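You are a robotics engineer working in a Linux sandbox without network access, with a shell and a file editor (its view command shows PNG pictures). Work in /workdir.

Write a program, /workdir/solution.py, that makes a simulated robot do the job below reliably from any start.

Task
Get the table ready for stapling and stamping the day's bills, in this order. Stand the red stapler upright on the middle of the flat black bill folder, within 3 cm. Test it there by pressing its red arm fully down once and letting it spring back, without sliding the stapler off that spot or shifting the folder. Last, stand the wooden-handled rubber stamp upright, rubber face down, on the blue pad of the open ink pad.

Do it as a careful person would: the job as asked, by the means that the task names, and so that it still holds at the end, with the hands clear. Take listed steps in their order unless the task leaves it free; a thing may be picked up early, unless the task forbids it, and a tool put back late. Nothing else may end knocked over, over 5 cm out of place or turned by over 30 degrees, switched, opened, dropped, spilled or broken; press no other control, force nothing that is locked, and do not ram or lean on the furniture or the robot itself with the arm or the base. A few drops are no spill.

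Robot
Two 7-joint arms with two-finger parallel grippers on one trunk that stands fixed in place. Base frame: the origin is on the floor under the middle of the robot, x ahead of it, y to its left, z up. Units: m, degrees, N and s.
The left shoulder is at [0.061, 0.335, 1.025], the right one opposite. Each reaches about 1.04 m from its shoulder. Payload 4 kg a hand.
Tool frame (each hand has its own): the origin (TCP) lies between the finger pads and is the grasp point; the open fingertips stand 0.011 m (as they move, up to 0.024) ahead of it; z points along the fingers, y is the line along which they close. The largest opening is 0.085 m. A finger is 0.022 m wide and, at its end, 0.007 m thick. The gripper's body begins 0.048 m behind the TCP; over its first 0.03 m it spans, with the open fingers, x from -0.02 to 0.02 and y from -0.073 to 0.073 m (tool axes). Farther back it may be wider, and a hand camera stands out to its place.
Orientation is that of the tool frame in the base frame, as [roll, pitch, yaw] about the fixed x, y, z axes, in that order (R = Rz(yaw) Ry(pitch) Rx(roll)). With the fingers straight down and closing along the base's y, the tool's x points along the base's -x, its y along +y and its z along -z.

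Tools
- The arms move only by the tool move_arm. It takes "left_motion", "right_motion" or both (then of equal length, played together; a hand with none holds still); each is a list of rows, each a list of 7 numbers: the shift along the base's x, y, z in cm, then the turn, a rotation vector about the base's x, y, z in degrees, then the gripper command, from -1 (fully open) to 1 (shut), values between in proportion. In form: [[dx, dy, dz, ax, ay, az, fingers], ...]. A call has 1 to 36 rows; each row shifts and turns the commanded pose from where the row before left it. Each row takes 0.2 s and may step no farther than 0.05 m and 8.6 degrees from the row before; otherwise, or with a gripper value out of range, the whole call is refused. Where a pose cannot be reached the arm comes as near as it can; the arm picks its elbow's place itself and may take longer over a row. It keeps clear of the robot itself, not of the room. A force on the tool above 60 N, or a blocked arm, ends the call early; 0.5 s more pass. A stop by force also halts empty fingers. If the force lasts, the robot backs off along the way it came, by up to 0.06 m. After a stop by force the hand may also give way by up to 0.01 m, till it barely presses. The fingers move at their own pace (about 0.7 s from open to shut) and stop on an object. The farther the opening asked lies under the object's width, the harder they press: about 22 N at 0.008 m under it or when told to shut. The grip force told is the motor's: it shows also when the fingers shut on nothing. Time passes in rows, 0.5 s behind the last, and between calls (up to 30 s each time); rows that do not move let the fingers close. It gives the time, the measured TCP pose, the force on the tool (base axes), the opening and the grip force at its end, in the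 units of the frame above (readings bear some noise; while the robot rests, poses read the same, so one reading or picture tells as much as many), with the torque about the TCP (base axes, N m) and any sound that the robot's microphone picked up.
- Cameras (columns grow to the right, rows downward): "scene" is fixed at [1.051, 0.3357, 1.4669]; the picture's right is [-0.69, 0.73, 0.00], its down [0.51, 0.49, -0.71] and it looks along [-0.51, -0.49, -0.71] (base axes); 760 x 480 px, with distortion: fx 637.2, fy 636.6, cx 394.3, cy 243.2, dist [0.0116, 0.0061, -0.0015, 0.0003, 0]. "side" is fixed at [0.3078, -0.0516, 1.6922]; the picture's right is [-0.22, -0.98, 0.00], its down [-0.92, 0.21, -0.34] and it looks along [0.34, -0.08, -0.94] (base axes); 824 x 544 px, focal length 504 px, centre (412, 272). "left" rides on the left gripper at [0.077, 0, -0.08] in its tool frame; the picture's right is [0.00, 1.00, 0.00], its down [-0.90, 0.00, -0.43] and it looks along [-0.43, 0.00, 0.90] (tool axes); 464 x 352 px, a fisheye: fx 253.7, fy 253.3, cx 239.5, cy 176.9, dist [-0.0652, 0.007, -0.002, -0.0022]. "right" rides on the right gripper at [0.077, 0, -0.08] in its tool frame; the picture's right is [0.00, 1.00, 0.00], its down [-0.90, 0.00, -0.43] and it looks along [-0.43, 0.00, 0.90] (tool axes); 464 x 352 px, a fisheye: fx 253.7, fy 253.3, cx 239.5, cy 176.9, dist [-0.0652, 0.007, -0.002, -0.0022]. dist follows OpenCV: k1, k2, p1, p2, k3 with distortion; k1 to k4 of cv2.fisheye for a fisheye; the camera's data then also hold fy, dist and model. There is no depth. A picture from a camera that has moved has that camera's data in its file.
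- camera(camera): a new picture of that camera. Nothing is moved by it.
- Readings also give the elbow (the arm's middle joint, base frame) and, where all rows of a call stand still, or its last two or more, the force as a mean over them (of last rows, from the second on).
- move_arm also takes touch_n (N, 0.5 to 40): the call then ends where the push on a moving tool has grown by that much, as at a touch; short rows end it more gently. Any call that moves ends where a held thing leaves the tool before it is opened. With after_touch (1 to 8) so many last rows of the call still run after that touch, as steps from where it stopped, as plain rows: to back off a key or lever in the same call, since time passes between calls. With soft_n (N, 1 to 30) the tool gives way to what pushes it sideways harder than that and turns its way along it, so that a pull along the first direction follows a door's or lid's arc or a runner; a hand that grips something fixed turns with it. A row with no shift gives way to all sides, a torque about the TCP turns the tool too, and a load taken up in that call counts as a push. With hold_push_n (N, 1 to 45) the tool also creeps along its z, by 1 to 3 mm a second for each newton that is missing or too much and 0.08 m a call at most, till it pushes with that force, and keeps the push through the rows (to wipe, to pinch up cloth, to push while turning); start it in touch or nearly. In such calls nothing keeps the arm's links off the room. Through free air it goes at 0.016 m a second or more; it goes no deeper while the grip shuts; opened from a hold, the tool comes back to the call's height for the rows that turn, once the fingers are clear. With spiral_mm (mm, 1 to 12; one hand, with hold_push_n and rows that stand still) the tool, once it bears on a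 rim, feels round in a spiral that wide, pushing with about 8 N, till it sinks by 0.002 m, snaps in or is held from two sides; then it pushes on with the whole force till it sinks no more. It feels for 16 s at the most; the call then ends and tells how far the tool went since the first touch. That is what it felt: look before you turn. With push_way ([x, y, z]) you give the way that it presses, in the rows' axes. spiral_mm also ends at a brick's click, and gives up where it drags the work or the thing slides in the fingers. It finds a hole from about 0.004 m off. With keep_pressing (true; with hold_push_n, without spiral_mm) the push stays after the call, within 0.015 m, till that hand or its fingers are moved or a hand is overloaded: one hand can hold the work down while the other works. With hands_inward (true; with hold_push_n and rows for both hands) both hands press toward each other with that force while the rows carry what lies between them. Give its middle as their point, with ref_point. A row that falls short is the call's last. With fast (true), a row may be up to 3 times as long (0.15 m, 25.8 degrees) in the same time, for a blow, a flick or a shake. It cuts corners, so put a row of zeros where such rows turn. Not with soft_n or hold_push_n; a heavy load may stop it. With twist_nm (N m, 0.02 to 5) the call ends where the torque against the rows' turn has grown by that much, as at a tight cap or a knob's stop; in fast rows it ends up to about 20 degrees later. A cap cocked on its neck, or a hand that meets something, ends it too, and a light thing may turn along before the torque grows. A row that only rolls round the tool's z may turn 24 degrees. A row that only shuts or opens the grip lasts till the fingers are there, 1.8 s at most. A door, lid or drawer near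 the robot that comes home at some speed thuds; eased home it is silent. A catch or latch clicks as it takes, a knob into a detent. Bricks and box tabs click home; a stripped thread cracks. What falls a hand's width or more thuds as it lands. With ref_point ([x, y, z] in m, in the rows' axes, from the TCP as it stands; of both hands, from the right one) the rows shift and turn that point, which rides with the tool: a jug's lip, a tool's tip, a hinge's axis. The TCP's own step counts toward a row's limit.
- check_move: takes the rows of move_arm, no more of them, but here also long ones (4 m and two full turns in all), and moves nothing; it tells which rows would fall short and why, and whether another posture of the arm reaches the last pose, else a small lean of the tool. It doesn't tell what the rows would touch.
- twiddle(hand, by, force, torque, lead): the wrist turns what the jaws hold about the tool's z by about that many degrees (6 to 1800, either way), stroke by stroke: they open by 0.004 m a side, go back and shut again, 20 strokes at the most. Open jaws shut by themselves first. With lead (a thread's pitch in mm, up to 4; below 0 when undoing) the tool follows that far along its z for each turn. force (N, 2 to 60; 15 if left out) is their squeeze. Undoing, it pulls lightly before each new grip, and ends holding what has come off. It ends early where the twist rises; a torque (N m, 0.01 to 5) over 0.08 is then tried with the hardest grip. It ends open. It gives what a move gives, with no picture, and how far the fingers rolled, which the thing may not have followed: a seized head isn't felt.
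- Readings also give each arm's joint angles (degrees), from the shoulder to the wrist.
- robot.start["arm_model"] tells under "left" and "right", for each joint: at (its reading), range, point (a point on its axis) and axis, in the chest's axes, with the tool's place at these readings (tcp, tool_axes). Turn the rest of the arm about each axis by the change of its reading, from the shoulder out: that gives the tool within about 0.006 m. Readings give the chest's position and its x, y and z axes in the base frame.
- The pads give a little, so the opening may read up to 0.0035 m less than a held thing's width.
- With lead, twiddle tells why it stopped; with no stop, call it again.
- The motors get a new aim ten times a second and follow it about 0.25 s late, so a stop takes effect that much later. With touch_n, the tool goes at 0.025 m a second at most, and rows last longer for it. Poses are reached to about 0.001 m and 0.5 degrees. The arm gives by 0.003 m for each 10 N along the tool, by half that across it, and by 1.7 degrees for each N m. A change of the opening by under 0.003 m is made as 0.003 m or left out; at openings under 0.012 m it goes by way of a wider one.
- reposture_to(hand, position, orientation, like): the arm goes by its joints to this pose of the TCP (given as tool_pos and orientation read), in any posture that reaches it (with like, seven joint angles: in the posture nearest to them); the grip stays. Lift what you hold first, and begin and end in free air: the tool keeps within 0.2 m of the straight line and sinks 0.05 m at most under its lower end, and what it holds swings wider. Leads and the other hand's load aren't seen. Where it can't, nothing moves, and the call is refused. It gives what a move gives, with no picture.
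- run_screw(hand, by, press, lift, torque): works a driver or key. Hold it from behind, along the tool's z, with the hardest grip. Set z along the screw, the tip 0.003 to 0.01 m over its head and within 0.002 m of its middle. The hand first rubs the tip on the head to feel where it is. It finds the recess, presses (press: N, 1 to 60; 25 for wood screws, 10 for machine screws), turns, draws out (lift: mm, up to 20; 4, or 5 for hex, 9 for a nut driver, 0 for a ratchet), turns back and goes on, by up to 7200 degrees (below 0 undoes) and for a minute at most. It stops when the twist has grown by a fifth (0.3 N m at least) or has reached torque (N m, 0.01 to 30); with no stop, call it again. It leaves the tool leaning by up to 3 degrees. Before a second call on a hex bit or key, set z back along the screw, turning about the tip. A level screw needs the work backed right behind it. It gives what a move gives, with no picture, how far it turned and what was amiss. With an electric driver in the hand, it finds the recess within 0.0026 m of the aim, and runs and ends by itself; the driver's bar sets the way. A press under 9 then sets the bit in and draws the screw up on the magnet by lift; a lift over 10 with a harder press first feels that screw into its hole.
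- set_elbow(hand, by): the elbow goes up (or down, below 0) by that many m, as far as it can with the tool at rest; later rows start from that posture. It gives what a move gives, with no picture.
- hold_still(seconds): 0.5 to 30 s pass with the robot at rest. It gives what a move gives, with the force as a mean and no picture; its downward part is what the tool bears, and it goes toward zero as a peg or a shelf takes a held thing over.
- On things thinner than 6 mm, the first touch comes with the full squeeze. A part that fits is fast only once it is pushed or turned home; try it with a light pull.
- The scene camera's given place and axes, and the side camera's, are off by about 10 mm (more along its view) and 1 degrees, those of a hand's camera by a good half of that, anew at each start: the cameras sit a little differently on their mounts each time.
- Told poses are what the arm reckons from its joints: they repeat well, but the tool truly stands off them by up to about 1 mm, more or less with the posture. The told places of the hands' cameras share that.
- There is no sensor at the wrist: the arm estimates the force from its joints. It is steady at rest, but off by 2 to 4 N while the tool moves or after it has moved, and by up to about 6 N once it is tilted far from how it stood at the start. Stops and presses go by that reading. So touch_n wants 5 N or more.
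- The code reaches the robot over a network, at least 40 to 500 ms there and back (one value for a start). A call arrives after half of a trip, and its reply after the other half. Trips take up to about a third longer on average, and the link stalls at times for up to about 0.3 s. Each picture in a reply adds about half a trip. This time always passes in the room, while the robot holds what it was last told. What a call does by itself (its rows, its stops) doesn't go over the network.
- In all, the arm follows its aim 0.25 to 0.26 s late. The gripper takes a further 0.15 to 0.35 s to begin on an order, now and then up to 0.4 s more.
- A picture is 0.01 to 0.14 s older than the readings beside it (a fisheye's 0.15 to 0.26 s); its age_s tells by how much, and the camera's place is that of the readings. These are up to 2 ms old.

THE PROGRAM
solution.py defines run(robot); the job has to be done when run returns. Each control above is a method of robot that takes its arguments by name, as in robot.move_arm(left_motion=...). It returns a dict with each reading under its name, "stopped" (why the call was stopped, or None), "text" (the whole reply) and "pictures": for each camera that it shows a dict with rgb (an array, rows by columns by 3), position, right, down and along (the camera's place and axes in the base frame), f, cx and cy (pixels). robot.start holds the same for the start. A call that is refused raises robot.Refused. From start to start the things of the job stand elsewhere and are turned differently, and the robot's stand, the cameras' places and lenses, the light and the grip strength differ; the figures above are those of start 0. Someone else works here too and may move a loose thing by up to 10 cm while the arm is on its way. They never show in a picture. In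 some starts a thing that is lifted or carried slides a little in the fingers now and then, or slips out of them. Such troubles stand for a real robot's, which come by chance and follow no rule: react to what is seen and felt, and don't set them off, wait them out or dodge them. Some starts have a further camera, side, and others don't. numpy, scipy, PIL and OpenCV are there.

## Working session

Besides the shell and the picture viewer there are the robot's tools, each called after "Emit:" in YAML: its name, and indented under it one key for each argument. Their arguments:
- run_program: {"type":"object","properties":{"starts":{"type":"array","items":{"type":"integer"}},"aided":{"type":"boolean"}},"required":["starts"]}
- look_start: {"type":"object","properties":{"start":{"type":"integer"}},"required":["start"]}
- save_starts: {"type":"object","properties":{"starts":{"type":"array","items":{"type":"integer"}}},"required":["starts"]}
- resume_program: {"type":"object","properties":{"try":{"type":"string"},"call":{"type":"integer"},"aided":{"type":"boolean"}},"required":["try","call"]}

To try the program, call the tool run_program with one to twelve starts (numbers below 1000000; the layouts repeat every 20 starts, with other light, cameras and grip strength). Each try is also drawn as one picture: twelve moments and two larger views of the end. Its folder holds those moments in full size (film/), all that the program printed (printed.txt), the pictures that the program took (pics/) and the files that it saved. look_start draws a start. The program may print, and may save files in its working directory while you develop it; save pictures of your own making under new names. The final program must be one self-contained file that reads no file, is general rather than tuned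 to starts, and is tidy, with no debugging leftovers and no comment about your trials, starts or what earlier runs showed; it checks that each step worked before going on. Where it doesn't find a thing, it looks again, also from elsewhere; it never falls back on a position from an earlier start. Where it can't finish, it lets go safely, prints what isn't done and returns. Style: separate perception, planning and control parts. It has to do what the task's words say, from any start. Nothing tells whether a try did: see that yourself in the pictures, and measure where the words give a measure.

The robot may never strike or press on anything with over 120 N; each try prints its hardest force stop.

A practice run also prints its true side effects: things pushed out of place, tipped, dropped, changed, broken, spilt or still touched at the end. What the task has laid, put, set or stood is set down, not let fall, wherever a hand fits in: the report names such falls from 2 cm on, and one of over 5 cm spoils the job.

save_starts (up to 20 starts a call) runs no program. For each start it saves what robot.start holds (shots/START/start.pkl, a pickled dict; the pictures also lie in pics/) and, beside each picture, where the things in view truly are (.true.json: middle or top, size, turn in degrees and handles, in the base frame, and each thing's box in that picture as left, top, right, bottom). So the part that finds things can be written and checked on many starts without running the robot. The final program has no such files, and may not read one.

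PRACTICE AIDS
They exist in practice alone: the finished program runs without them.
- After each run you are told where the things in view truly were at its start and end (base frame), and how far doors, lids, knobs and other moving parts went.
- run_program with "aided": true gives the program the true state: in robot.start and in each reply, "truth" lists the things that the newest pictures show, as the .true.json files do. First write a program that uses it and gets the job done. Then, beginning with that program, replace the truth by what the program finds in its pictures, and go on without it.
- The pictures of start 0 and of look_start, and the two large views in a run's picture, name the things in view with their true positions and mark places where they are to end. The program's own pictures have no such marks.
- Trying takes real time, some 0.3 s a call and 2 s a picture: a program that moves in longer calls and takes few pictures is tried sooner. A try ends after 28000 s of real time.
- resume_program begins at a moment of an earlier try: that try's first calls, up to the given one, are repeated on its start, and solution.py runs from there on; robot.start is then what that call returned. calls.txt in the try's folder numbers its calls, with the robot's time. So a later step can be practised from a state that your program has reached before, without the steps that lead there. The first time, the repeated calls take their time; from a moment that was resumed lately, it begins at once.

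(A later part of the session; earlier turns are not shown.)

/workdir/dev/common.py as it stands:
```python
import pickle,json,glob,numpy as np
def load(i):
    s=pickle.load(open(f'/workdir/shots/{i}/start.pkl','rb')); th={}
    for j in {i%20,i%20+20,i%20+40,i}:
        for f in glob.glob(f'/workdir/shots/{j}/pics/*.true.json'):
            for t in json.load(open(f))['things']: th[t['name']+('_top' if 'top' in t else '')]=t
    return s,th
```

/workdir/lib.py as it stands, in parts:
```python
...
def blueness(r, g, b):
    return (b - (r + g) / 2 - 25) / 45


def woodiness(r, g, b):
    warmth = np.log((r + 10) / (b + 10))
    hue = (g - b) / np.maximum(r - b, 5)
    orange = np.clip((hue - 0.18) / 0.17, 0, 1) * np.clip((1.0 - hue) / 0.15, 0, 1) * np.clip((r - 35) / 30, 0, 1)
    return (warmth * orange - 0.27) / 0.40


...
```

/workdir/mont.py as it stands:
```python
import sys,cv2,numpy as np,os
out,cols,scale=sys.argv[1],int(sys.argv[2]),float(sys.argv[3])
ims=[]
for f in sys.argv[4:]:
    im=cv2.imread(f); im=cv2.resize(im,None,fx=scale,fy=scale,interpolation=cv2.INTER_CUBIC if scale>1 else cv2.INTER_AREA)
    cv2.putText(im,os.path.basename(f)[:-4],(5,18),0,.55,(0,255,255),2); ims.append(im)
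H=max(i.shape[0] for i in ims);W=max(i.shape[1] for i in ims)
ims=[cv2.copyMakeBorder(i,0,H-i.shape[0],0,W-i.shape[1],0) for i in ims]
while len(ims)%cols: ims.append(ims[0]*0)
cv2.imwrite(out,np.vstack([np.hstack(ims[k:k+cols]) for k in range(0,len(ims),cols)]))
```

View /workdir/runs/006_start17/film.png

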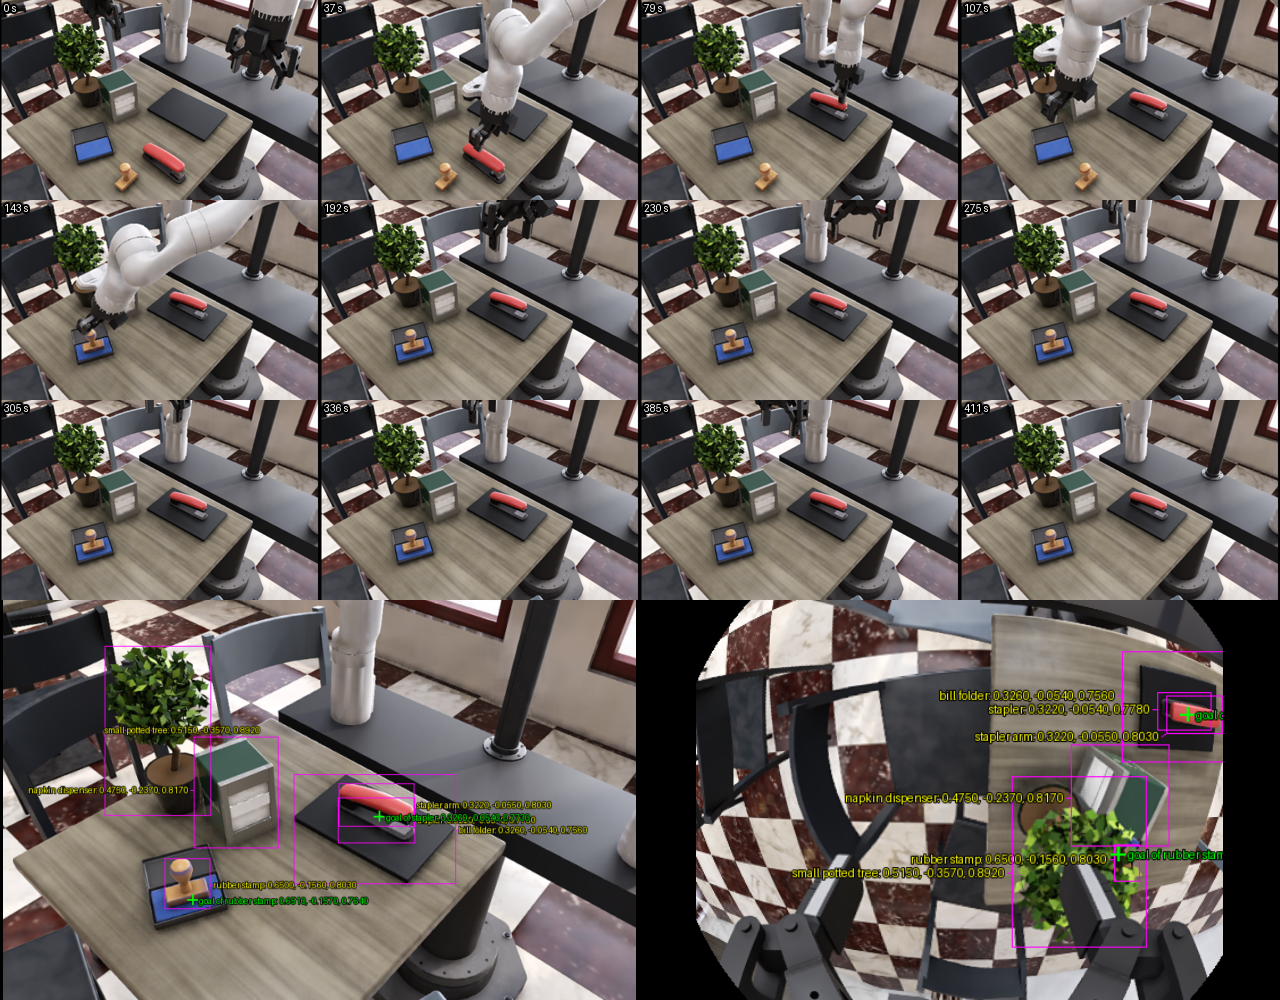

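```bash
cd /workdir && ls runs/006_start17 | head; grep -n -m1 "search_table" runs/006_start17/printed.txt; head -n 215 runs/006_start17/printed.txt | cut -c1-200
```

```text
calls.txt
film
film.png
pics
printed.txt
solution.py
200:> search_table ['']
> first_survey []
    survey 6.1s
      potted tree@(0.509,-0.379,0.750) h0 tilt0 fit0.00 sh0.00 m0.00 ERR(-6,-22,0)/0 ttilt0
      napkin dispenser@(0.473,-0.243,0.750) h170 tilt0 fit0.00 sh0.00 m0.00 ERR(-2,-6,0)/4 ttilt0
      stapler@(0.553,0.035,0.750) h89 tilt0 fit0.00 sh0.00 m0.00 ERR(3,-3,0)/-1 ttilt0
      bill folder@(0.330,-0.055,0.750) h3 tilt0 fit0.00 sh0.00 m0.00 ERR(5,-3,0)/-1 ttilt0
      stamp@(0.661,-0.008,0.750) h3 tilt0 fit0.00 sh0.00 m0.00 ERR(4,-5,0)/-1 ttilt0
      ink pad@(0.653,-0.162,0.750) h153 tilt0 fit0.00 sh0.00 m0.00 ERR(2,-5,0)/-0 ttiltNone
> place_stapler []
> stand ['stapler', 'bill folder']
> pick_up ['stapler', 'bill folder']
> hover_over ['stapler', 'bill folder']
> plan_transfer ['stapler', 'bill folder']
> work_with ['left']
  #1 t14.8 move_arm right n36  pos[0.4202, -0.4032, 1.1173] rpy[-180.0, 0.0, -59.0] F[0.3, -1.5, -1.4] w0.0853 g0  
  #2 t19.2 move_arm right n19  pos[0.3847, -0.4867, 1.1316] rpy[-180.0, 0.0, -180.0] F[0.9, -0.8, 0.0] w0.0853 g0  
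> study ['bill folder']
  #3 t22.0 move_arm left n10  pos[0.3303, -0.0548, 0.9897] rpy[180.0, 0.0, 180.0] F[-1.4, 1.7, -1.7] w0.0853 g0  
  #4 camera left
    update 0.9s mount[0.0, 1.3, -3.2, -0.1, 0.0, 0.0]
      stapler@(0.555,0.029,0.750) h-107 tilt0 fit0.92 sh0.72 m0.68 ERR(5,-9,0)/163 ttilt0
      bill folder@(0.330,-0.055,0.750) h4 tilt0 fit0.71 sh1.00 m0.86 ERR(5,-3,0)/0 ttilt0
      stamp@(0.660,-0.006,0.750) h2 tilt0 fit0.68 sh0.46 m0.49 ERR(3,-3,0)/-2 ttilt0
      ink pad@(0.655,-0.159,0.750) h153 tilt0 fit0.98 sh0.63 m0.80 ERR(4,-2,0)/0 ttiltNone
> study ['stapler']
  #5 t25.6 move_arm left n9  pos[0.556, 0.0297, 0.9898] rpy[180.0, 0.0, -180.0] F[-0.8, 1.8, -0.4] w0.0853 g0  
  #6 camera left
    update 1.1s mount[0.1, 1.6, -3.4, -0.1, -0.1, -0.0]
      stapler@(0.555,0.034,0.750) h90 tilt0 fit0.98 sh1.00 m0.92 ERR(5,-4,0)/0 ttilt0
      bill folder@(0.330,-0.055,0.750) h4 tilt0 fit0.98 sh0.41 m0.25 ERR(5,-3,0)/0 ttilt0
      stamp@(0.662,-0.007,0.750) h2 tilt0 fit0.73 sh1.00 m0.78 ERR(5,-4,0)/-2 ttilt0
      ink pad@(0.656,-0.159,0.750) h154 tilt0 fit0.98 sh0.80 m0.74 ERR(5,-2,0)/1 ttiltNone
> calibrate_hand ['stapler']
  #7 t31.0 move_arm left n17  pos[0.5537, 0.0341, 0.93] rpy[180.0, -0.0, -80.0] F[-1.3, 1.3, 0.2] w0.0853 g0  
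  #8 camera left
    update 1.1s mount[3.2, -2.4, -4.8, -0.1, 0.1, -0.0]
      stapler@(0.550,0.039,0.750) h90 tilt0 fit0.90 sh1.00 m0.91 ERR(0,1,0)/-0 ttilt0
      bill folder@(0.324,-0.052,0.750) h4 tilt0 fit0.78 sh0.81 m0.52 ERR(-1,-0,0)/0 ttilt0
      stamp@(0.657,-0.002,0.750) h4 tilt0 fit0.92 sh1.00 m0.73 ERR(0,1,0)/0 ttilt0
> plan_transfer ['stapler', 'bill folder']
> work_with ['left']
  #9 t34.4 move_arm left n5  pos[0.5498, 0.0514, 0.8854] rpy[-180.0, -10.0, -90.0] F[-1.1, 0.8, -0.2] w0.0853 g0  
  #10 camera left
    update 1.6s mount[3.2, -2.3, -4.5, -0.1, 0.1, -0.0]
      stapler@(0.551,0.038,0.750) h90 tilt0 fit0.88 sh1.00 m0.91 ERR(1,0,0)/0 ttilt0
      bill folder@(0.342,-0.051,0.750) h4 tilt0 fit0.50 sh0.51 m0.39 ERR(17,1,0)/0 ttilt0
      stamp@(0.656,-0.002,0.750) h4 tilt0 fit0.86 sh1.00 m0.73 ERR(-1,1,0)/-0 ttilt0
      ink pad@(0.652,-0.155,0.750) h154 tilt0 fit0.99 sh0.36 m0.23 ERR(1,2,0)/1 ttiltNone
  #11 t37.3 move_arm left n1  pos[0.5499, 0.0513, 0.8853] rpy[-180.0, -10.0, -90.0] F[-1.1, 0.8, -0.2] w0.0645 g0  
  #12 t38.5 move_arm left n3  pos[0.5503, 0.0516, 0.8841] rpy[-180.0, -10.0, -90.0] F[-1.1, 0.9, -0.7] w0.0645 g0  
  #13 t43.1 move_arm left n20 {'touch_n': 6.0} pos[0.5508, 0.0344, 0.791] rpy[180.0, -10.0, -90.0] F[-0.6, 1.5, 0.9] w0.0645 g0  
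  #14 camera left
  #15 t45.2 move_arm left n1  pos[0.5505, 0.0345, 0.7913] rpy[180.0, -10.0, -90.0] F[-1.0, 1.5, 0.9] w0.0347 g30  
  #16 t47.0 move_arm left n6  pos[0.5506, 0.0342, 0.8255] rpy[180.0, -10.0, -90.0] F[-1.5, 2.3, -3.2] w0.0347 g30  
> bring_to ['stapler', 'bill folder']
> check_load []
  #17 camera left
    in hand 0.1s stapler@(0.551,0.038,0.787) h90 tilt0 fit0.96 sh0.40 m0.00 ERR(1,0,2)/0 ttilt0 moved[0.3, -0.0, 2.2] turned[-0.6, -0.1, 0.1]
    update 0.3s mount[3.2, -2.3, -4.5, -0.1, 0.1, -0.0]
      stamp@(0.656,-0.002,0.750) h4 tilt0 fit0.87 sh1.00 m0.74 ERR(-1,1,0)/-0 ttilt0
  #18 t51.3 move_arm left n15  pos[0.3412, -0.054, 0.8241] rpy[180.0, -10.0, -86.0] F[-1.8, 1.0, -2.0] w0.0347 g30  
> check_load []
  #19 camera left
    in hand 0.1s stapler@(0.342,-0.050,0.785) h94 tilt0 fit0.96 sh0.40 m0.00 ERR(1,1,2)/-0 ttilt0 moved[0.5, -0.2, -0.6] turned[0.0, -0.3, -0.0]
    update 0.1s mount[3.2, -2.3, -4.5, -0.1, 0.1, -0.0]
      bill folder@(0.323,-0.052,0.750) h4 tilt0 fit0.69 sh0.55 m0.39 ERR(-2,0,0)/0 ttilt0
  #20 t53.0 move_arm left n4  pos[0.324, -0.0554, 0.8252] rpy[180.0, -10.0, -85.0] F[-1.8, 1.2, -2.1] w0.0347 g30  
> check_load []
  #21 camera left
    in hand 0.0s stapler@(0.325,-0.052,0.786) h95 tilt0 fit0.96 sh0.40 m0.00 ERR(2,0,2)/-0 ttilt0 moved[0.2, 0.1, 0.0] turned[0.3, -0.2, -0.1]
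    update 0.1s mount[3.2, -2.3, -4.5, -0.1, 0.1, -0.0]
      bill folder@(0.323,-0.052,0.750) h4 tilt0 fit0.74 sh0.55 m0.35 ERR(-2,0,0)/0 ttilt0
> set_down ['']
  #22 t54.7 move_arm left n4  pos[0.3223, -0.0554, 0.8147] rpy[179.0, -10.0, -86.0] F[-1.7, 1.2, -2.8] w0.0347 g30  
  #23 t57.3 move_arm left n11 {'touch_n': 5.0} pos[0.3219, -0.0555, 0.8035] rpy[179.0, -10.0, -86.0] F[-1.0, 1.3, -2.9] w0.0347 g30 stopped in row 10 (left hand): the force on the tool changed by as m
  #24 t58.7 move_arm left n6 {'touch_n': 5.0} pos[0.3222, -0.0559, 0.8034] rpy[179.0, -10.0, -86.0] F[-1.2, 1.2, -2.1] w0.0347 g30 stopped in row 4 (left hand): the force on the tool changed by as muc
  #25 t59.9 move_arm left n1  pos[0.3223, -0.056, 0.8036] rpy[179.0, -10.0, -86.0] F[-1.0, 0.9, -0.6] w0.0645 g0  
  #26 t62.3 move_arm left n9  pos[0.3223, -0.0398, 0.8976] rpy[179.0, -10.0, -86.0] F[-1.6, 0.5, -0.9] w0.0645 g0  
  #27 t63.7 move_arm left n1  pos[0.3222, -0.0397, 0.8972] rpy[180.0, -9.0, -86.0] F[-1.8, 0.9, -1.1] w0.0853 g0  
> confirm ['stapler', 'bill folder']
  #28 camera left
    update 2.8s mount[3.3, -2.3, -4.6, -0.1, 0.1, 0.0]
      stapler@(0.322,-0.052,0.762) h94 tilt0 fit0.84 sh1.00 m0.85 ERR(1,1,0)/0 ttilt0
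      bill folder@(0.329,-0.053,0.750) h4 tilt0 fit0.62 sh0.92 m0.67 ERR(4,0,0)/0 ttilt0
      stamp@(0.650,-0.002,0.750) h5 tilt0 fit0.73 sh0.58 m0.37 ERR(-7,1,0)/1 ttilt0
      ink pad@(0.648,-0.155,0.750) h153 tilt0 fit0.92 sh0.35 m0.27 ERR(-3,2,0)/0 ttiltNone
> test_stapler []
> stand ['stapler', 'bill folder']
> confirm ['stapler', 'bill folder']
  #29 camera left
    update 2.1s mount[3.4, -2.5, -4.7, -0.1, 0.0, 0.1]
      stapler@(0.322,-0.052,0.762) h94 tilt0 fit0.83 sh1.00 m0.85 ERR(1,1,0)/0 ttilt0
      bill folder@(0.329,-0.053,0.750) h4 tilt0 fit0.64 sh0.92 m0.68 ERR(4,0,0)/0 ttilt0
      stamp@(0.650,-0.003,0.750) h5 tilt0 fit0.69 sh0.58 m0.37 ERR(-7,0,0)/1 ttilt0
      ink pad@(0.648,-0.156,0.750) h153 tilt0 fit0.92 sh0.35 m0.27 ERR(-3,1,0)/0 ttiltNone
  #30 t70.4 move_arm left n4  pos[0.3179, -0.0024, 0.9381] rpy[180.0, -0.0, -86.0] F[-1.1, 0.1, -0.1] w0.0853 g0  
> confirm ['stapler', 'bill folder']
  #31 camera left
    update 2.7s mount[4.1, -2.1, -5.1, 0.0, -0.1, 0.1]
      stapler@(0.321,-0.052,0.762) h94 tilt0 fit0.82 sh1.00 m0.84 ERR(0,1,0)/0 ttilt0
      bill folder@(0.324,-0.053,0.750) h4 tilt0 fit0.84 sh0.78 m0.63 ERR(-1,-0,0)/-0 ttilt0
      stamp@(0.652,-0.002,0.750) h4 tilt0 fit0.82 sh0.76 m0.52 ERR(-5,1,0)/0 ttilt0
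  #32 t74.8 move_arm left n1  pos[0.318, -0.0024, 0.9379] rpy[180.0, -0.0, -86.0] F[-1.2, 0.0, -0.2] w0.0000 g24  
  #33 t79.0 move_arm left n11 {'touch_n': 6.0} pos[0.3182, -0.0029, 0.8478] rpy[-180.0, 0.0, -86.0] F[-0.9, 0.7, 0.0] w0.0000 g24  
  #34 t80.2 move_arm left n3  pos[0.3183, -0.0031, 0.8483] rpy[-180.0, 0.0, -86.0] F[-0.8, 0.7, 0.2] w0.0000 g24  
  #35 t81.4 move_arm left n3  pos[0.3174, -0.0025, 0.8453] rpy[-180.0, 0.0, -86.0] F[-0.3, 1.5, 0.4] w0.0000 g25  
  #36 t82.6 move_arm left n3  pos[0.3181, -0.0025, 0.8443] rpy[-180.0, -0.0, -86.0] F[-1.4, 1.8, 4.5] w0.0000 g20  
  #37 t83.8 move_arm left n3  pos[0.318, -0.0024, 0.8435] rpy[-180.0, -0.0, -86.0] F[-0.9, 3.3, 8.4] w0.0000 g20  
  #38 t85.0 move_arm left n3  pos[0.318, -0.0018, 0.8416] rpy[-180.0, -0.0, -86.0] F[-1.7, 4.5, 11.4] w0.0000 g20  
  #39 t86.2 move_arm left n3  pos[0.3179, -0.0015, 0.8398] rpy[-180.0, -0.0, -86.0] F[-1.9, 4.7, 13.0] w0.0000 g20  
  #40 t87.4 move_arm left n3  pos[0.3179, -0.001, 0.8376] rpy[-180.0, -0.0, -86.0] F[-2.7, 7.0, 16.7] w0.0000 g20  
  #41 t88.6 move_arm left n3  pos[0.318, -0.0004, 0.8358] rpy[-180.0, -0.0, -86.0] F[-2.0, 6.7, 18.8] w0.0000 g20  
  #42 t89.8 move_arm left n3  pos[0.3178, -0.0002, 0.8339] rpy[-180.0, -0.0, -86.0] F[-3.1, 6.5, 20.2] w0.0000 g20  
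  #43 t91.0 move_arm left n3  pos[0.318, 0.0001, 0.832] rpy[-180.0, -0.0, -86.0] F[-3.3, 6.1, 22.0] w0.0000 g20  
  #44 t92.2 move_arm left n3  pos[0.3178, 0.0005, 0.8299] rpy[-180.0, -0.0, -86.0] F[-3.5, 6.8, 23.5] w0.0000 g20  
  #45 t93.4 move_arm left n3  pos[0.3178, 0.0007, 0.8283] rpy[-180.0, -0.0, -86.0] F[-3.4, 9.2, 27.4] w0.0000 g20  
  #46 t94.6 move_arm left n3  pos[0.3178, 0.0006, 0.8282] rpy[-179.0, -1.0, -86.0] F[-4.3, 8.9, 33.0] w0.0000 g20  
  #47 t97.2 move_arm left n10  pos[0.3159, -0.0018, 0.8478] rpy[-180.0, 0.0, -86.0] F[-1.4, 1.4, -0.2] w0.0000 g24  
  #48 t99.6 move_arm left n9  pos[0.3175, -0.0026, 0.939] rpy[-180.0, 0.0, -86.0] F[-0.7, 0.8, -0.4] w0.0000 g25  
  #49 t101.2 move_arm left n1  pos[0.3175, -0.0026, 0.9388] rpy[-180.0, 0.0, -86.0] F[-0.6, 0.8, -0.3] w0.0853 g0  
> place_stapler []
> stand ['stapler', 'bill folder']
> confirm ['stapler', 'bill folder']
  #50 camera left
    update 2.3s mount[4.3, -2.2, -5.1, -0.0, -0.1, 0.2]
      stapler@(0.322,-0.054,0.762) h94 tilt0 fit0.81 sh1.00 m0.83 ERR(-0,0,0)/0 ttilt0
      bill folder@(0.324,-0.055,0.750) h4 tilt0 fit0.85 sh0.77 m0.62 ERR(-2,-1,0)/-0 ttilt0
      stamp@(0.653,-0.003,0.750) h5 tilt0 fit0.82 sh0.77 m0.54 ERR(-4,-0,0)/1 ttilt0
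> place_stamp []
> stand ['stamp', 'ink pad']
> pick_up ['stamp', 'ink pad']
> hover_over ['stamp', 'ink pad']
> plan_transfer ['stamp', 'ink pad']
> work_with ['left']
> study ['ink pad']
  #51 t107.0 move_arm left n12  pos[0.6369, -0.0748, 0.9761] rpy[180.0, -20.0, -80.0] F[-2.3, 2.6, -0.6] w0.0853 g0  
  #52 camera left
    update 3.3s mount[4.0, -2.1, -5.0, -0.0, -0.1, 0.2]
      stapler@(0.337,-0.044,0.782) h-73 tilt92 fit0.78 sh0.70 m0.57 ERR(0,5,3)/-167 ttilt0
      bill folder@(0.324,-0.056,0.750) h4 tilt0 fit0.85 sh0.51 m0.31 ERR(-2,-2,0)/0 ttilt0
      stamp@(0.658,-0.002,0.750) h5 tilt0 fit0.74 sh1.00 m0.77 ERR(1,1,0)/1 ttilt0
      ink pad@(0.651,-0.156,0.750) h153 tilt0 fit0.94 sh1.00 m0.89 ERR(-0,1,0)/0 ttiltNone
      napkin dispenser@(0.479,-0.241,0.750) h170 tilt0 fit0.00 sh0.00 m0.72 ERR(4,-4,0)/4 ttilt0
> study ['stamp']
  #53 t112.3 move_arm left n6  pos[0.6506, 0.0394, 0.9866] rpy[-180.0, -10.0, -80.0] F[-0.8, 1.5, 0.0] w0.0853 g0  
  #54 camera left
    update 2.9s mount[4.2, -2.0, -5.0, -0.0, -0.1, 0.1]
      stapler@(0.320,-0.056,0.762) h-68 tilt0 fit0.77 sh0.79 m0.66 ERR(-2,-2,0)/-162 ttilt0
      bill folder@(0.324,-0.053,0.750) h4 tilt0 fit0.89 sh0.74 m0.48 ERR(-2,1,0)/0 ttilt0
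      stamp@(0.658,-0.003,0.750) h4 tilt0 fit0.81 sh1.00 m0.70 ERR(1,0,0)/0 ttilt0
      ink pad@(0.651,-0.156,0.750) h153 tilt0 fit0.91 sh0.73 m0.68 ERR(0,1,0)/0 ttiltNone
> calibrate_hand ['stamp']
> plan_transfer ['stamp', 'ink pad']
> work_with ['left']
  #55 t117.5 move_arm left n7  pos[0.6305, 0.0367, 0.8927] rpy[-180.0, -30.0, -56.0] F[-1.0, 1.4, -0.8] w0.0853 g0  
  #56 camera left
    update 2.2s mount[4.1, -1.8, -5.1, 0.0, -0.1, 0.1]
      stamp@(0.658,-0.003,0.750) h3 tilt0 fit0.83 sh1.00 m0.71 ERR(1,0,0)/-1 ttilt0
      ink pad@(0.651,-0.156,0.750) h154 tilt0 fit0.95 sh1.00 m0.88 ERR(0,1,0)/1 ttiltNone
  #57 t121.1 move_arm left n1  pos[0.6305, 0.0366, 0.8926] rpy[-180.0, -30.0, -56.0] F[-0.9, 1.3, -0.9] w0.0639 g0  
  #58 t122.3 move_arm left n3  pos[0.6317, 0.0365, 0.8918] rpy[180.0, -30.0, -56.0] F[-1.4, 1.9, -0.9] w0.0639 g0  
  #59 t126.9 move_arm left n20 {'touch_n': 6.0} pos[0.6588, -0.0032, 0.8096] rpy[-180.0, -30.0, -57.0] F[-1.5, 2.9, -0.1] w0.0639 g0  
  #60 camera left
  #61 t128.5 move_arm left n1  pos[0.6583, -0.0029, 0.8101] rpy[-180.0, -30.0, -57.0] F[-1.6, 1.9, 0.3] w0.0307 g30  
  #62 t130.3 move_arm left n6  pos[0.6584, -0.0034, 0.8452] rpy[-180.0, -30.0, -57.0] F[-1.0, 2.5, -0.9] w0.0307 g30  
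> bring_to ['stamp', 'ink pad']
> check_load []
  #63 camera left
    in hand 0.0s stamp@(0.658,-0.003,0.785) h5 tilt1 fit0.99 sh0.34 m0.00 ERR(0,-0,2)/-0 ttilt0 moved[-0.9, 0.7, 0.2] turned[0.7, 1.0, 1.7]
    update 0.1s mount[4.1, -1.8, -5.1, 0.0, -0.1, 0.1]
      ink pad@(0.651,-0.156,0.750) h154 tilt0 fit0.86 sh1.00 m0.87 ERR(0,1,0)/1 ttiltNone
  #64 t133.4 move_arm left n11  pos[0.6509, -0.1546, 0.8449] rpy[-179.0, -31.0, -88.0] F[-1.9, 1.1, -1.6] w0.0307 g30  
> check_load []
  #65 camera left
    in hand 0.0s stamp@(0.650,-0.155,0.784) h-25 tilt1 fit0.98 sh0.35 m0.00 ERR(-0,0,1)/1 ttilt2 moved[-1.0, 0.0, -1.1] turned[0.2, 0.9, 0.7]
    update 0.1s mount[4.1, -1.8, -5.1, 0.0, -0.1, 0.1]
      ink pad@(0.651,-0.156,0.750) h153 tilt0 fit0.95 sh0.33 m0.30 ERR(-0,1,0)/0 ttiltNone
> set_down ['']
  #66 t135.1 move_arm left n4  pos[0.6512, -0.1565, 0.8388] rpy[-178.0, -32.0, -90.0] F[-1.7, 1.2, -1.2] w0.0307 g30  
  #67 t137.8 move_arm left n11 {'touch_n': 5.0} pos[0.6501, -0.1563, 0.8266] rpy[-179.0, -31.0, -90.0] F[-2.2, 2.5, 0.1] w0.0307 g30 stopped in row 11 (left hand): the force on the tool changed by as 
  #68 t139.6 move_arm left n6 {'touch_n': 5.0} pos[0.6503, -0.156, 0.8265] rpy[-178.0, -31.0, -90.0] F[-2.7, 2.1, 0.0] w0.0307 g30 stopped in row 6 (left hand): the force on the tool changed by as muc
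  #69 t141.0 move_arm left n1  pos[0.6503, -0.156, 0.8264] rpy[-178.0, -31.0, -90.0] F[-2.3, 1.6, -0.8] w0.0645 g0  
  #70 t143.4 move_arm left n9  pos[0.6481, -0.107, 0.9076] rpy[-178.0, -31.0, -90.0] F[-2.0, 1.7, -1.2] w0.0645 g0  
  #71 t144.6 move_arm left n1  pos[0.648, -0.1071, 0.9074] rpy[-178.0, -31.0, -90.0] F[-2.2, 1.9, -1.0] w0.0853 g0  
> confirm ['stamp', 'ink pad']
  #72 camera left
    update 2.1s mount[3.3, -1.7, -5.5, 0.0, -0.0, 0.1]
      ink pad@(0.652,-0.156,0.750) h153 tilt0 fit0.94 sh1.00 m0.63 ERR(1,1,0)/0 ttiltNone
> study ['stamp']
  #73 t148.6 move_arm left n5  pos[0.6355, -0.0753, 0.9895] rpy[180.0, -20.0, -80.0] F[-1.4, 1.5, -0.5] w0.0853 g0  
  #74 camera left
    update 3.3s mount[4.1, -1.9, -5.5, -0.0, -0.1, 0.1]
      stapler@(0.253,-0.070,0.782) h113 tilt92 fit0.86 sh0.71 m0.59 ERR(-54,-10,3)/19 ttilt0
      ink pad@(0.651,-0.156,0.750) h153 tilt0 fit0.97 sh1.00 m0.66 ERR(0,1,0)/0 ttiltNone
      napkin dispenser@(0.477,-0.243,0.750) h170 tilt0 fit0.00 sh0.00 m0.75 ERR(2,-6,0)/4 ttilt0
  #75 t156.5 move_arm left n19  pos[0.5689, -0.1561, 0.9899] rpy[-180.0, 20.0, -180.0] F[-1.2, 0.3, -0.7] w0.0853 g0  
  #76 camera left
    update 1.7s mount[4.3, -2.2, -5.7, -0.0, -0.2, 0.1]
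      ink pad@(0.652,-0.157,0.750) h153 tilt0 fit0.98 sh0.77 m0.52 ERR(1,-0,0)/0 ttiltNone
> search_table ['']
  #77 t160.9 move_arm left n9  pos[0.4051, -0.1087, 1.1255] rpy[180.0, 10.0, 180.0] F[-0.4, 0.1, -1.0] w0.0853 g0  
  #78 camera left
  #79 camera scene
  #80 camera side
    survey 2.9s
      stamp NONE
  #81 t172.2 move_arm left n36  pos[0.3293, -0.109, 1.1324] rpy[180.0, 1.0, 56.0] F[-2.2, 1.2, -0.2] w0.0853 g0  
  #82 t173.8 move_arm left n5  pos[0.3219, -0.1091, 1.133] rpy[180.0, 0.0, 80.0] F[-1.2, 1.2, -0.9] w0.0853 g0  
  #83 camera left
  #84 camera scene
  #85 camera side
    survey 4.1s
      stamp NONE
  #86 t182.4 move_arm left n17  pos[0.5685, -0.0899, 1.0763] rpy[-180.0, -10.0, -20.0] F[-1.3, 0.2, -0.5] w0.0853 g0  
  #87 camera left
```

```bash
cd /workdir && ls runs/006_start17/pics | head -60 | tr '\n' ' '; cat runs/006_start17/pics/$(ls runs/006_start17/pics | grep json | sed -n 8p)
```

```text
000_left.json 000_left.png 000_right.json 000_right.png 000_scene.json 000_scene.png 000_side.json 000_side.png 006_left.json 006_left.png 008_left.json 008_left.png 011_left.json 011_left.png 013_left.json 013_left.png 019_left.json 019_left.png 022_left.json 022_left.png 025_left.json 025_left.png 027_left.json 027_left.png 036_left.json 036_left.png 037_left.json 037_left.png 040_left.json 040_left.png 063_left.json 063_left.png 066_left.json 066_left.png 068_left.json 068_left.png 071_left.json 071_left.png 076_left.json 076_left.png 079_left.json 079_left.png 081_left.json 081_left.png 090_left.json 090_left.png 092_left.json 092_left.png 095_left.json 095_left.png 097_left.json 097_left.png 098_scene.json 098_scene.png 099_side.json 099_side.png 103_left.json 103_left.png 104_scene.json 104_scene.png {"position": [0.548, -0.0108, 0.9773], "right":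 [-1.0, -0.0004, -0.0057], "down": [-0.002, 0.9632, 0.2691], "along": [0.0054, 0.2691, -0.9632], "f": 253.7, "cx": 239.5, "cy": 176.9, "fy": 253.3, "dist": [-0.0652, 0.007, -0.002, -0.0022], "model": "fisheye", "age_s": 0.208}
```

```bash
cd /workdir && P=runs/006_start17/pics; python3 mont.py my/m.png 3 1.15 $P/006_left.png $P/036_left.png $P/066_left.png $P/081_left.png $P/090_left.png $P/092_left.png $P/095_left.png $P/097_left.png $P/076_left.png; ls -la runs/003_start17/log.pkl; ls runs/006_start17/pics/*.png | wc -l
```

```text
-rw-r--r-- 1 agent agent 18529009 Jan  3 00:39 runs/003_start17/log.pkl
109
```

View /workdir/my/m.png

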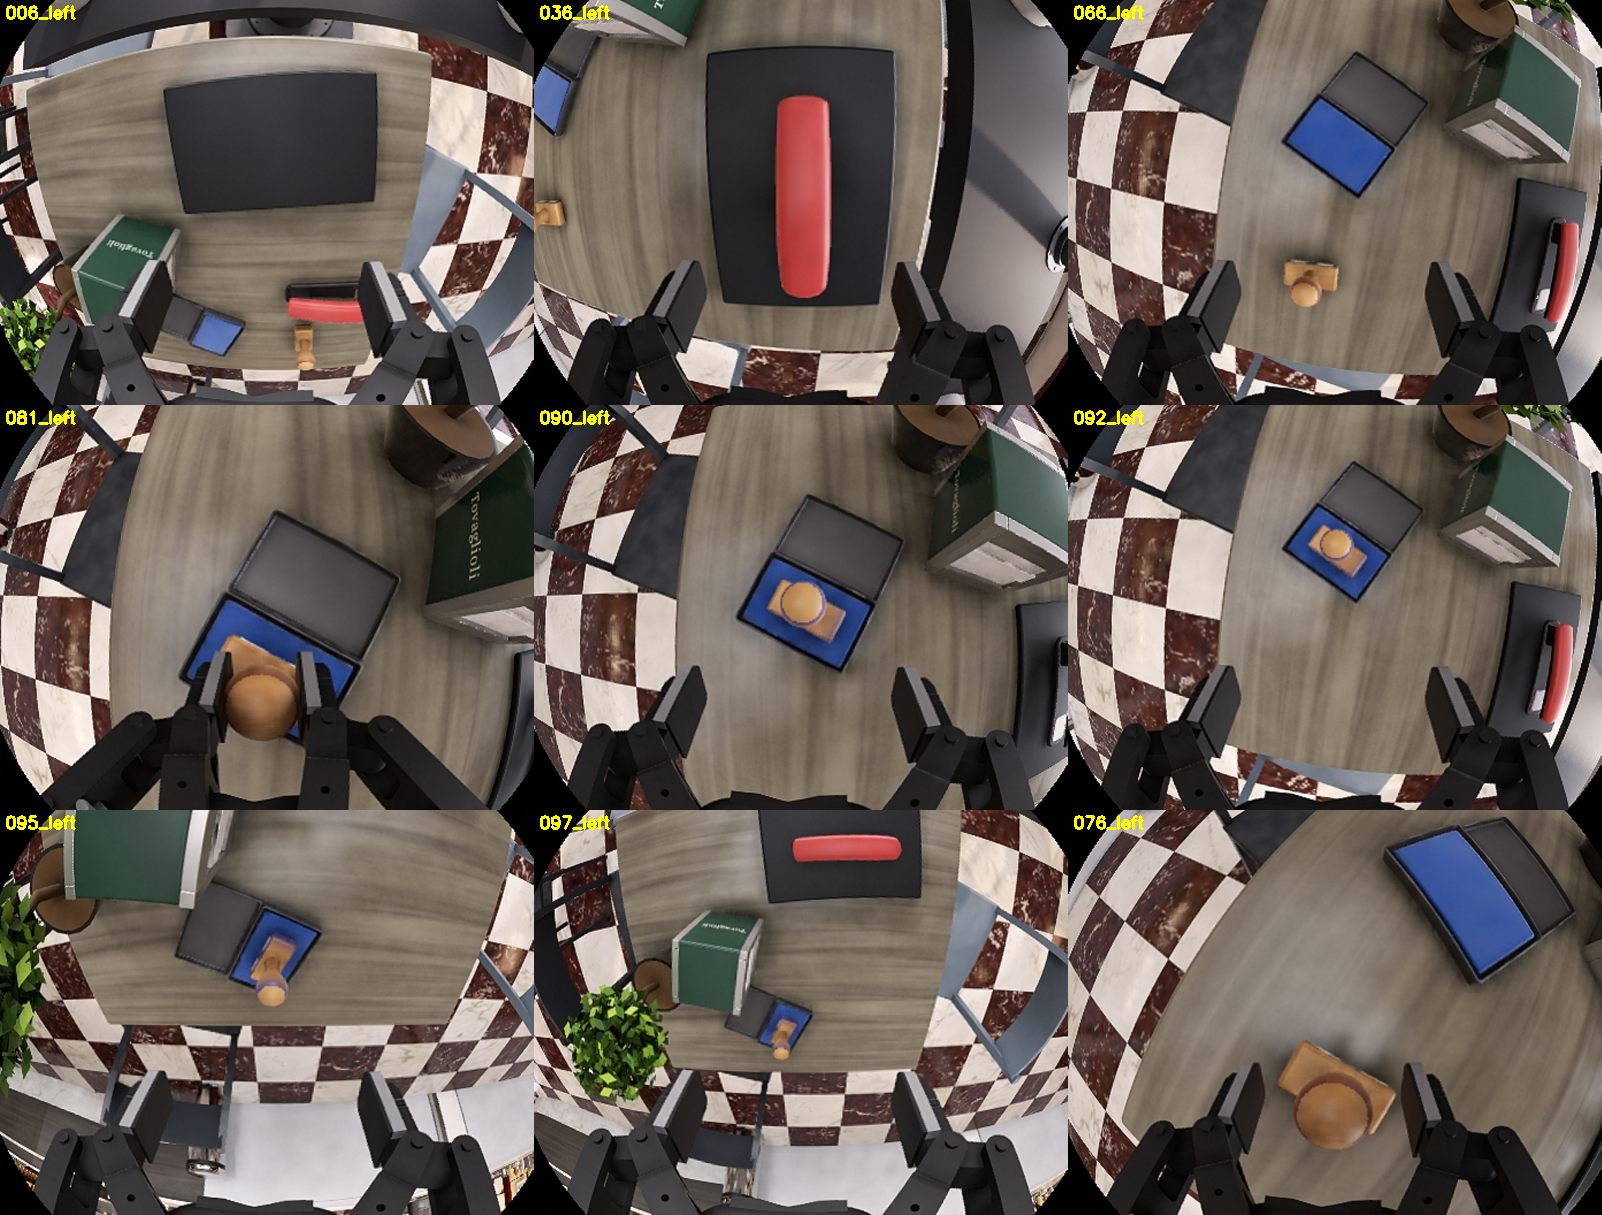

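```bash
cd /workdir && export OMP_NUM_THREADS=1 OPENBLAS_NUM_THREADS=1; cat > /tmp/c.py <<'EOF'
import sys; sys.path[:0]=['.','dev']
from lib import *
import json
def new(r,g,b):
    beside=ndimage.uniform_filter(ndimage.maximum_filter(np.clip(blueness(r,g,b),0,1),17),5)
    tinted=(np.log((r+10)/(g+10))-0.08)/0.2*np.clip((r-45)/30,0,1)
    return np.maximum(woodiness(r,g,b),np.minimum(tinted,1)*beside)
rows=[]
for n in('081_left','090_left','095_left','097_left','098_scene'):
    im=cv2.imread(f'runs/006_start17/pics/{n}.png'); rgb=cv2.GaussianBlur(im[...,::-1].astype(np.float32),(0,0),.6)
    b=blueness(*rgb.transpose(2,0,1))>.8; y,x=np.median(np.argwhere(b),axis=0).astype(int); sl=np.s_[max(y-60,0):y+60,x-70:x+70]
    g=lambda m:cv2.cvtColor((np.clip(m,0,1)*255).astype(np.uint8),cv2.COLOR_GRAY2BGR)
    rows.append(np.vstack([cv2.resize(a[sl],(280,240),interpolation=cv2.INTER_NEAREST) for a in (im,g(woodiness(*rgb.transpose(2,0,1))),g(new(*rgb.transpose(2,0,1))))]))
cv2.imwrite('my/m.png',np.hstack(rows))
EOF
python3 /tmp/c.py; python3 -c "
import sys; sys.path[:0]=['dev']
from common import load
s,_=load(0); print(s['arm_model']['left']['range'])"
```

```text
[[-175.0, 175.0], [-126.0, 126.0], [-175.0, 175.0], [2.0, 145.0], [-175.0, 175.0], [-117.0, 117.0], [-175.0, 175.0]]
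```

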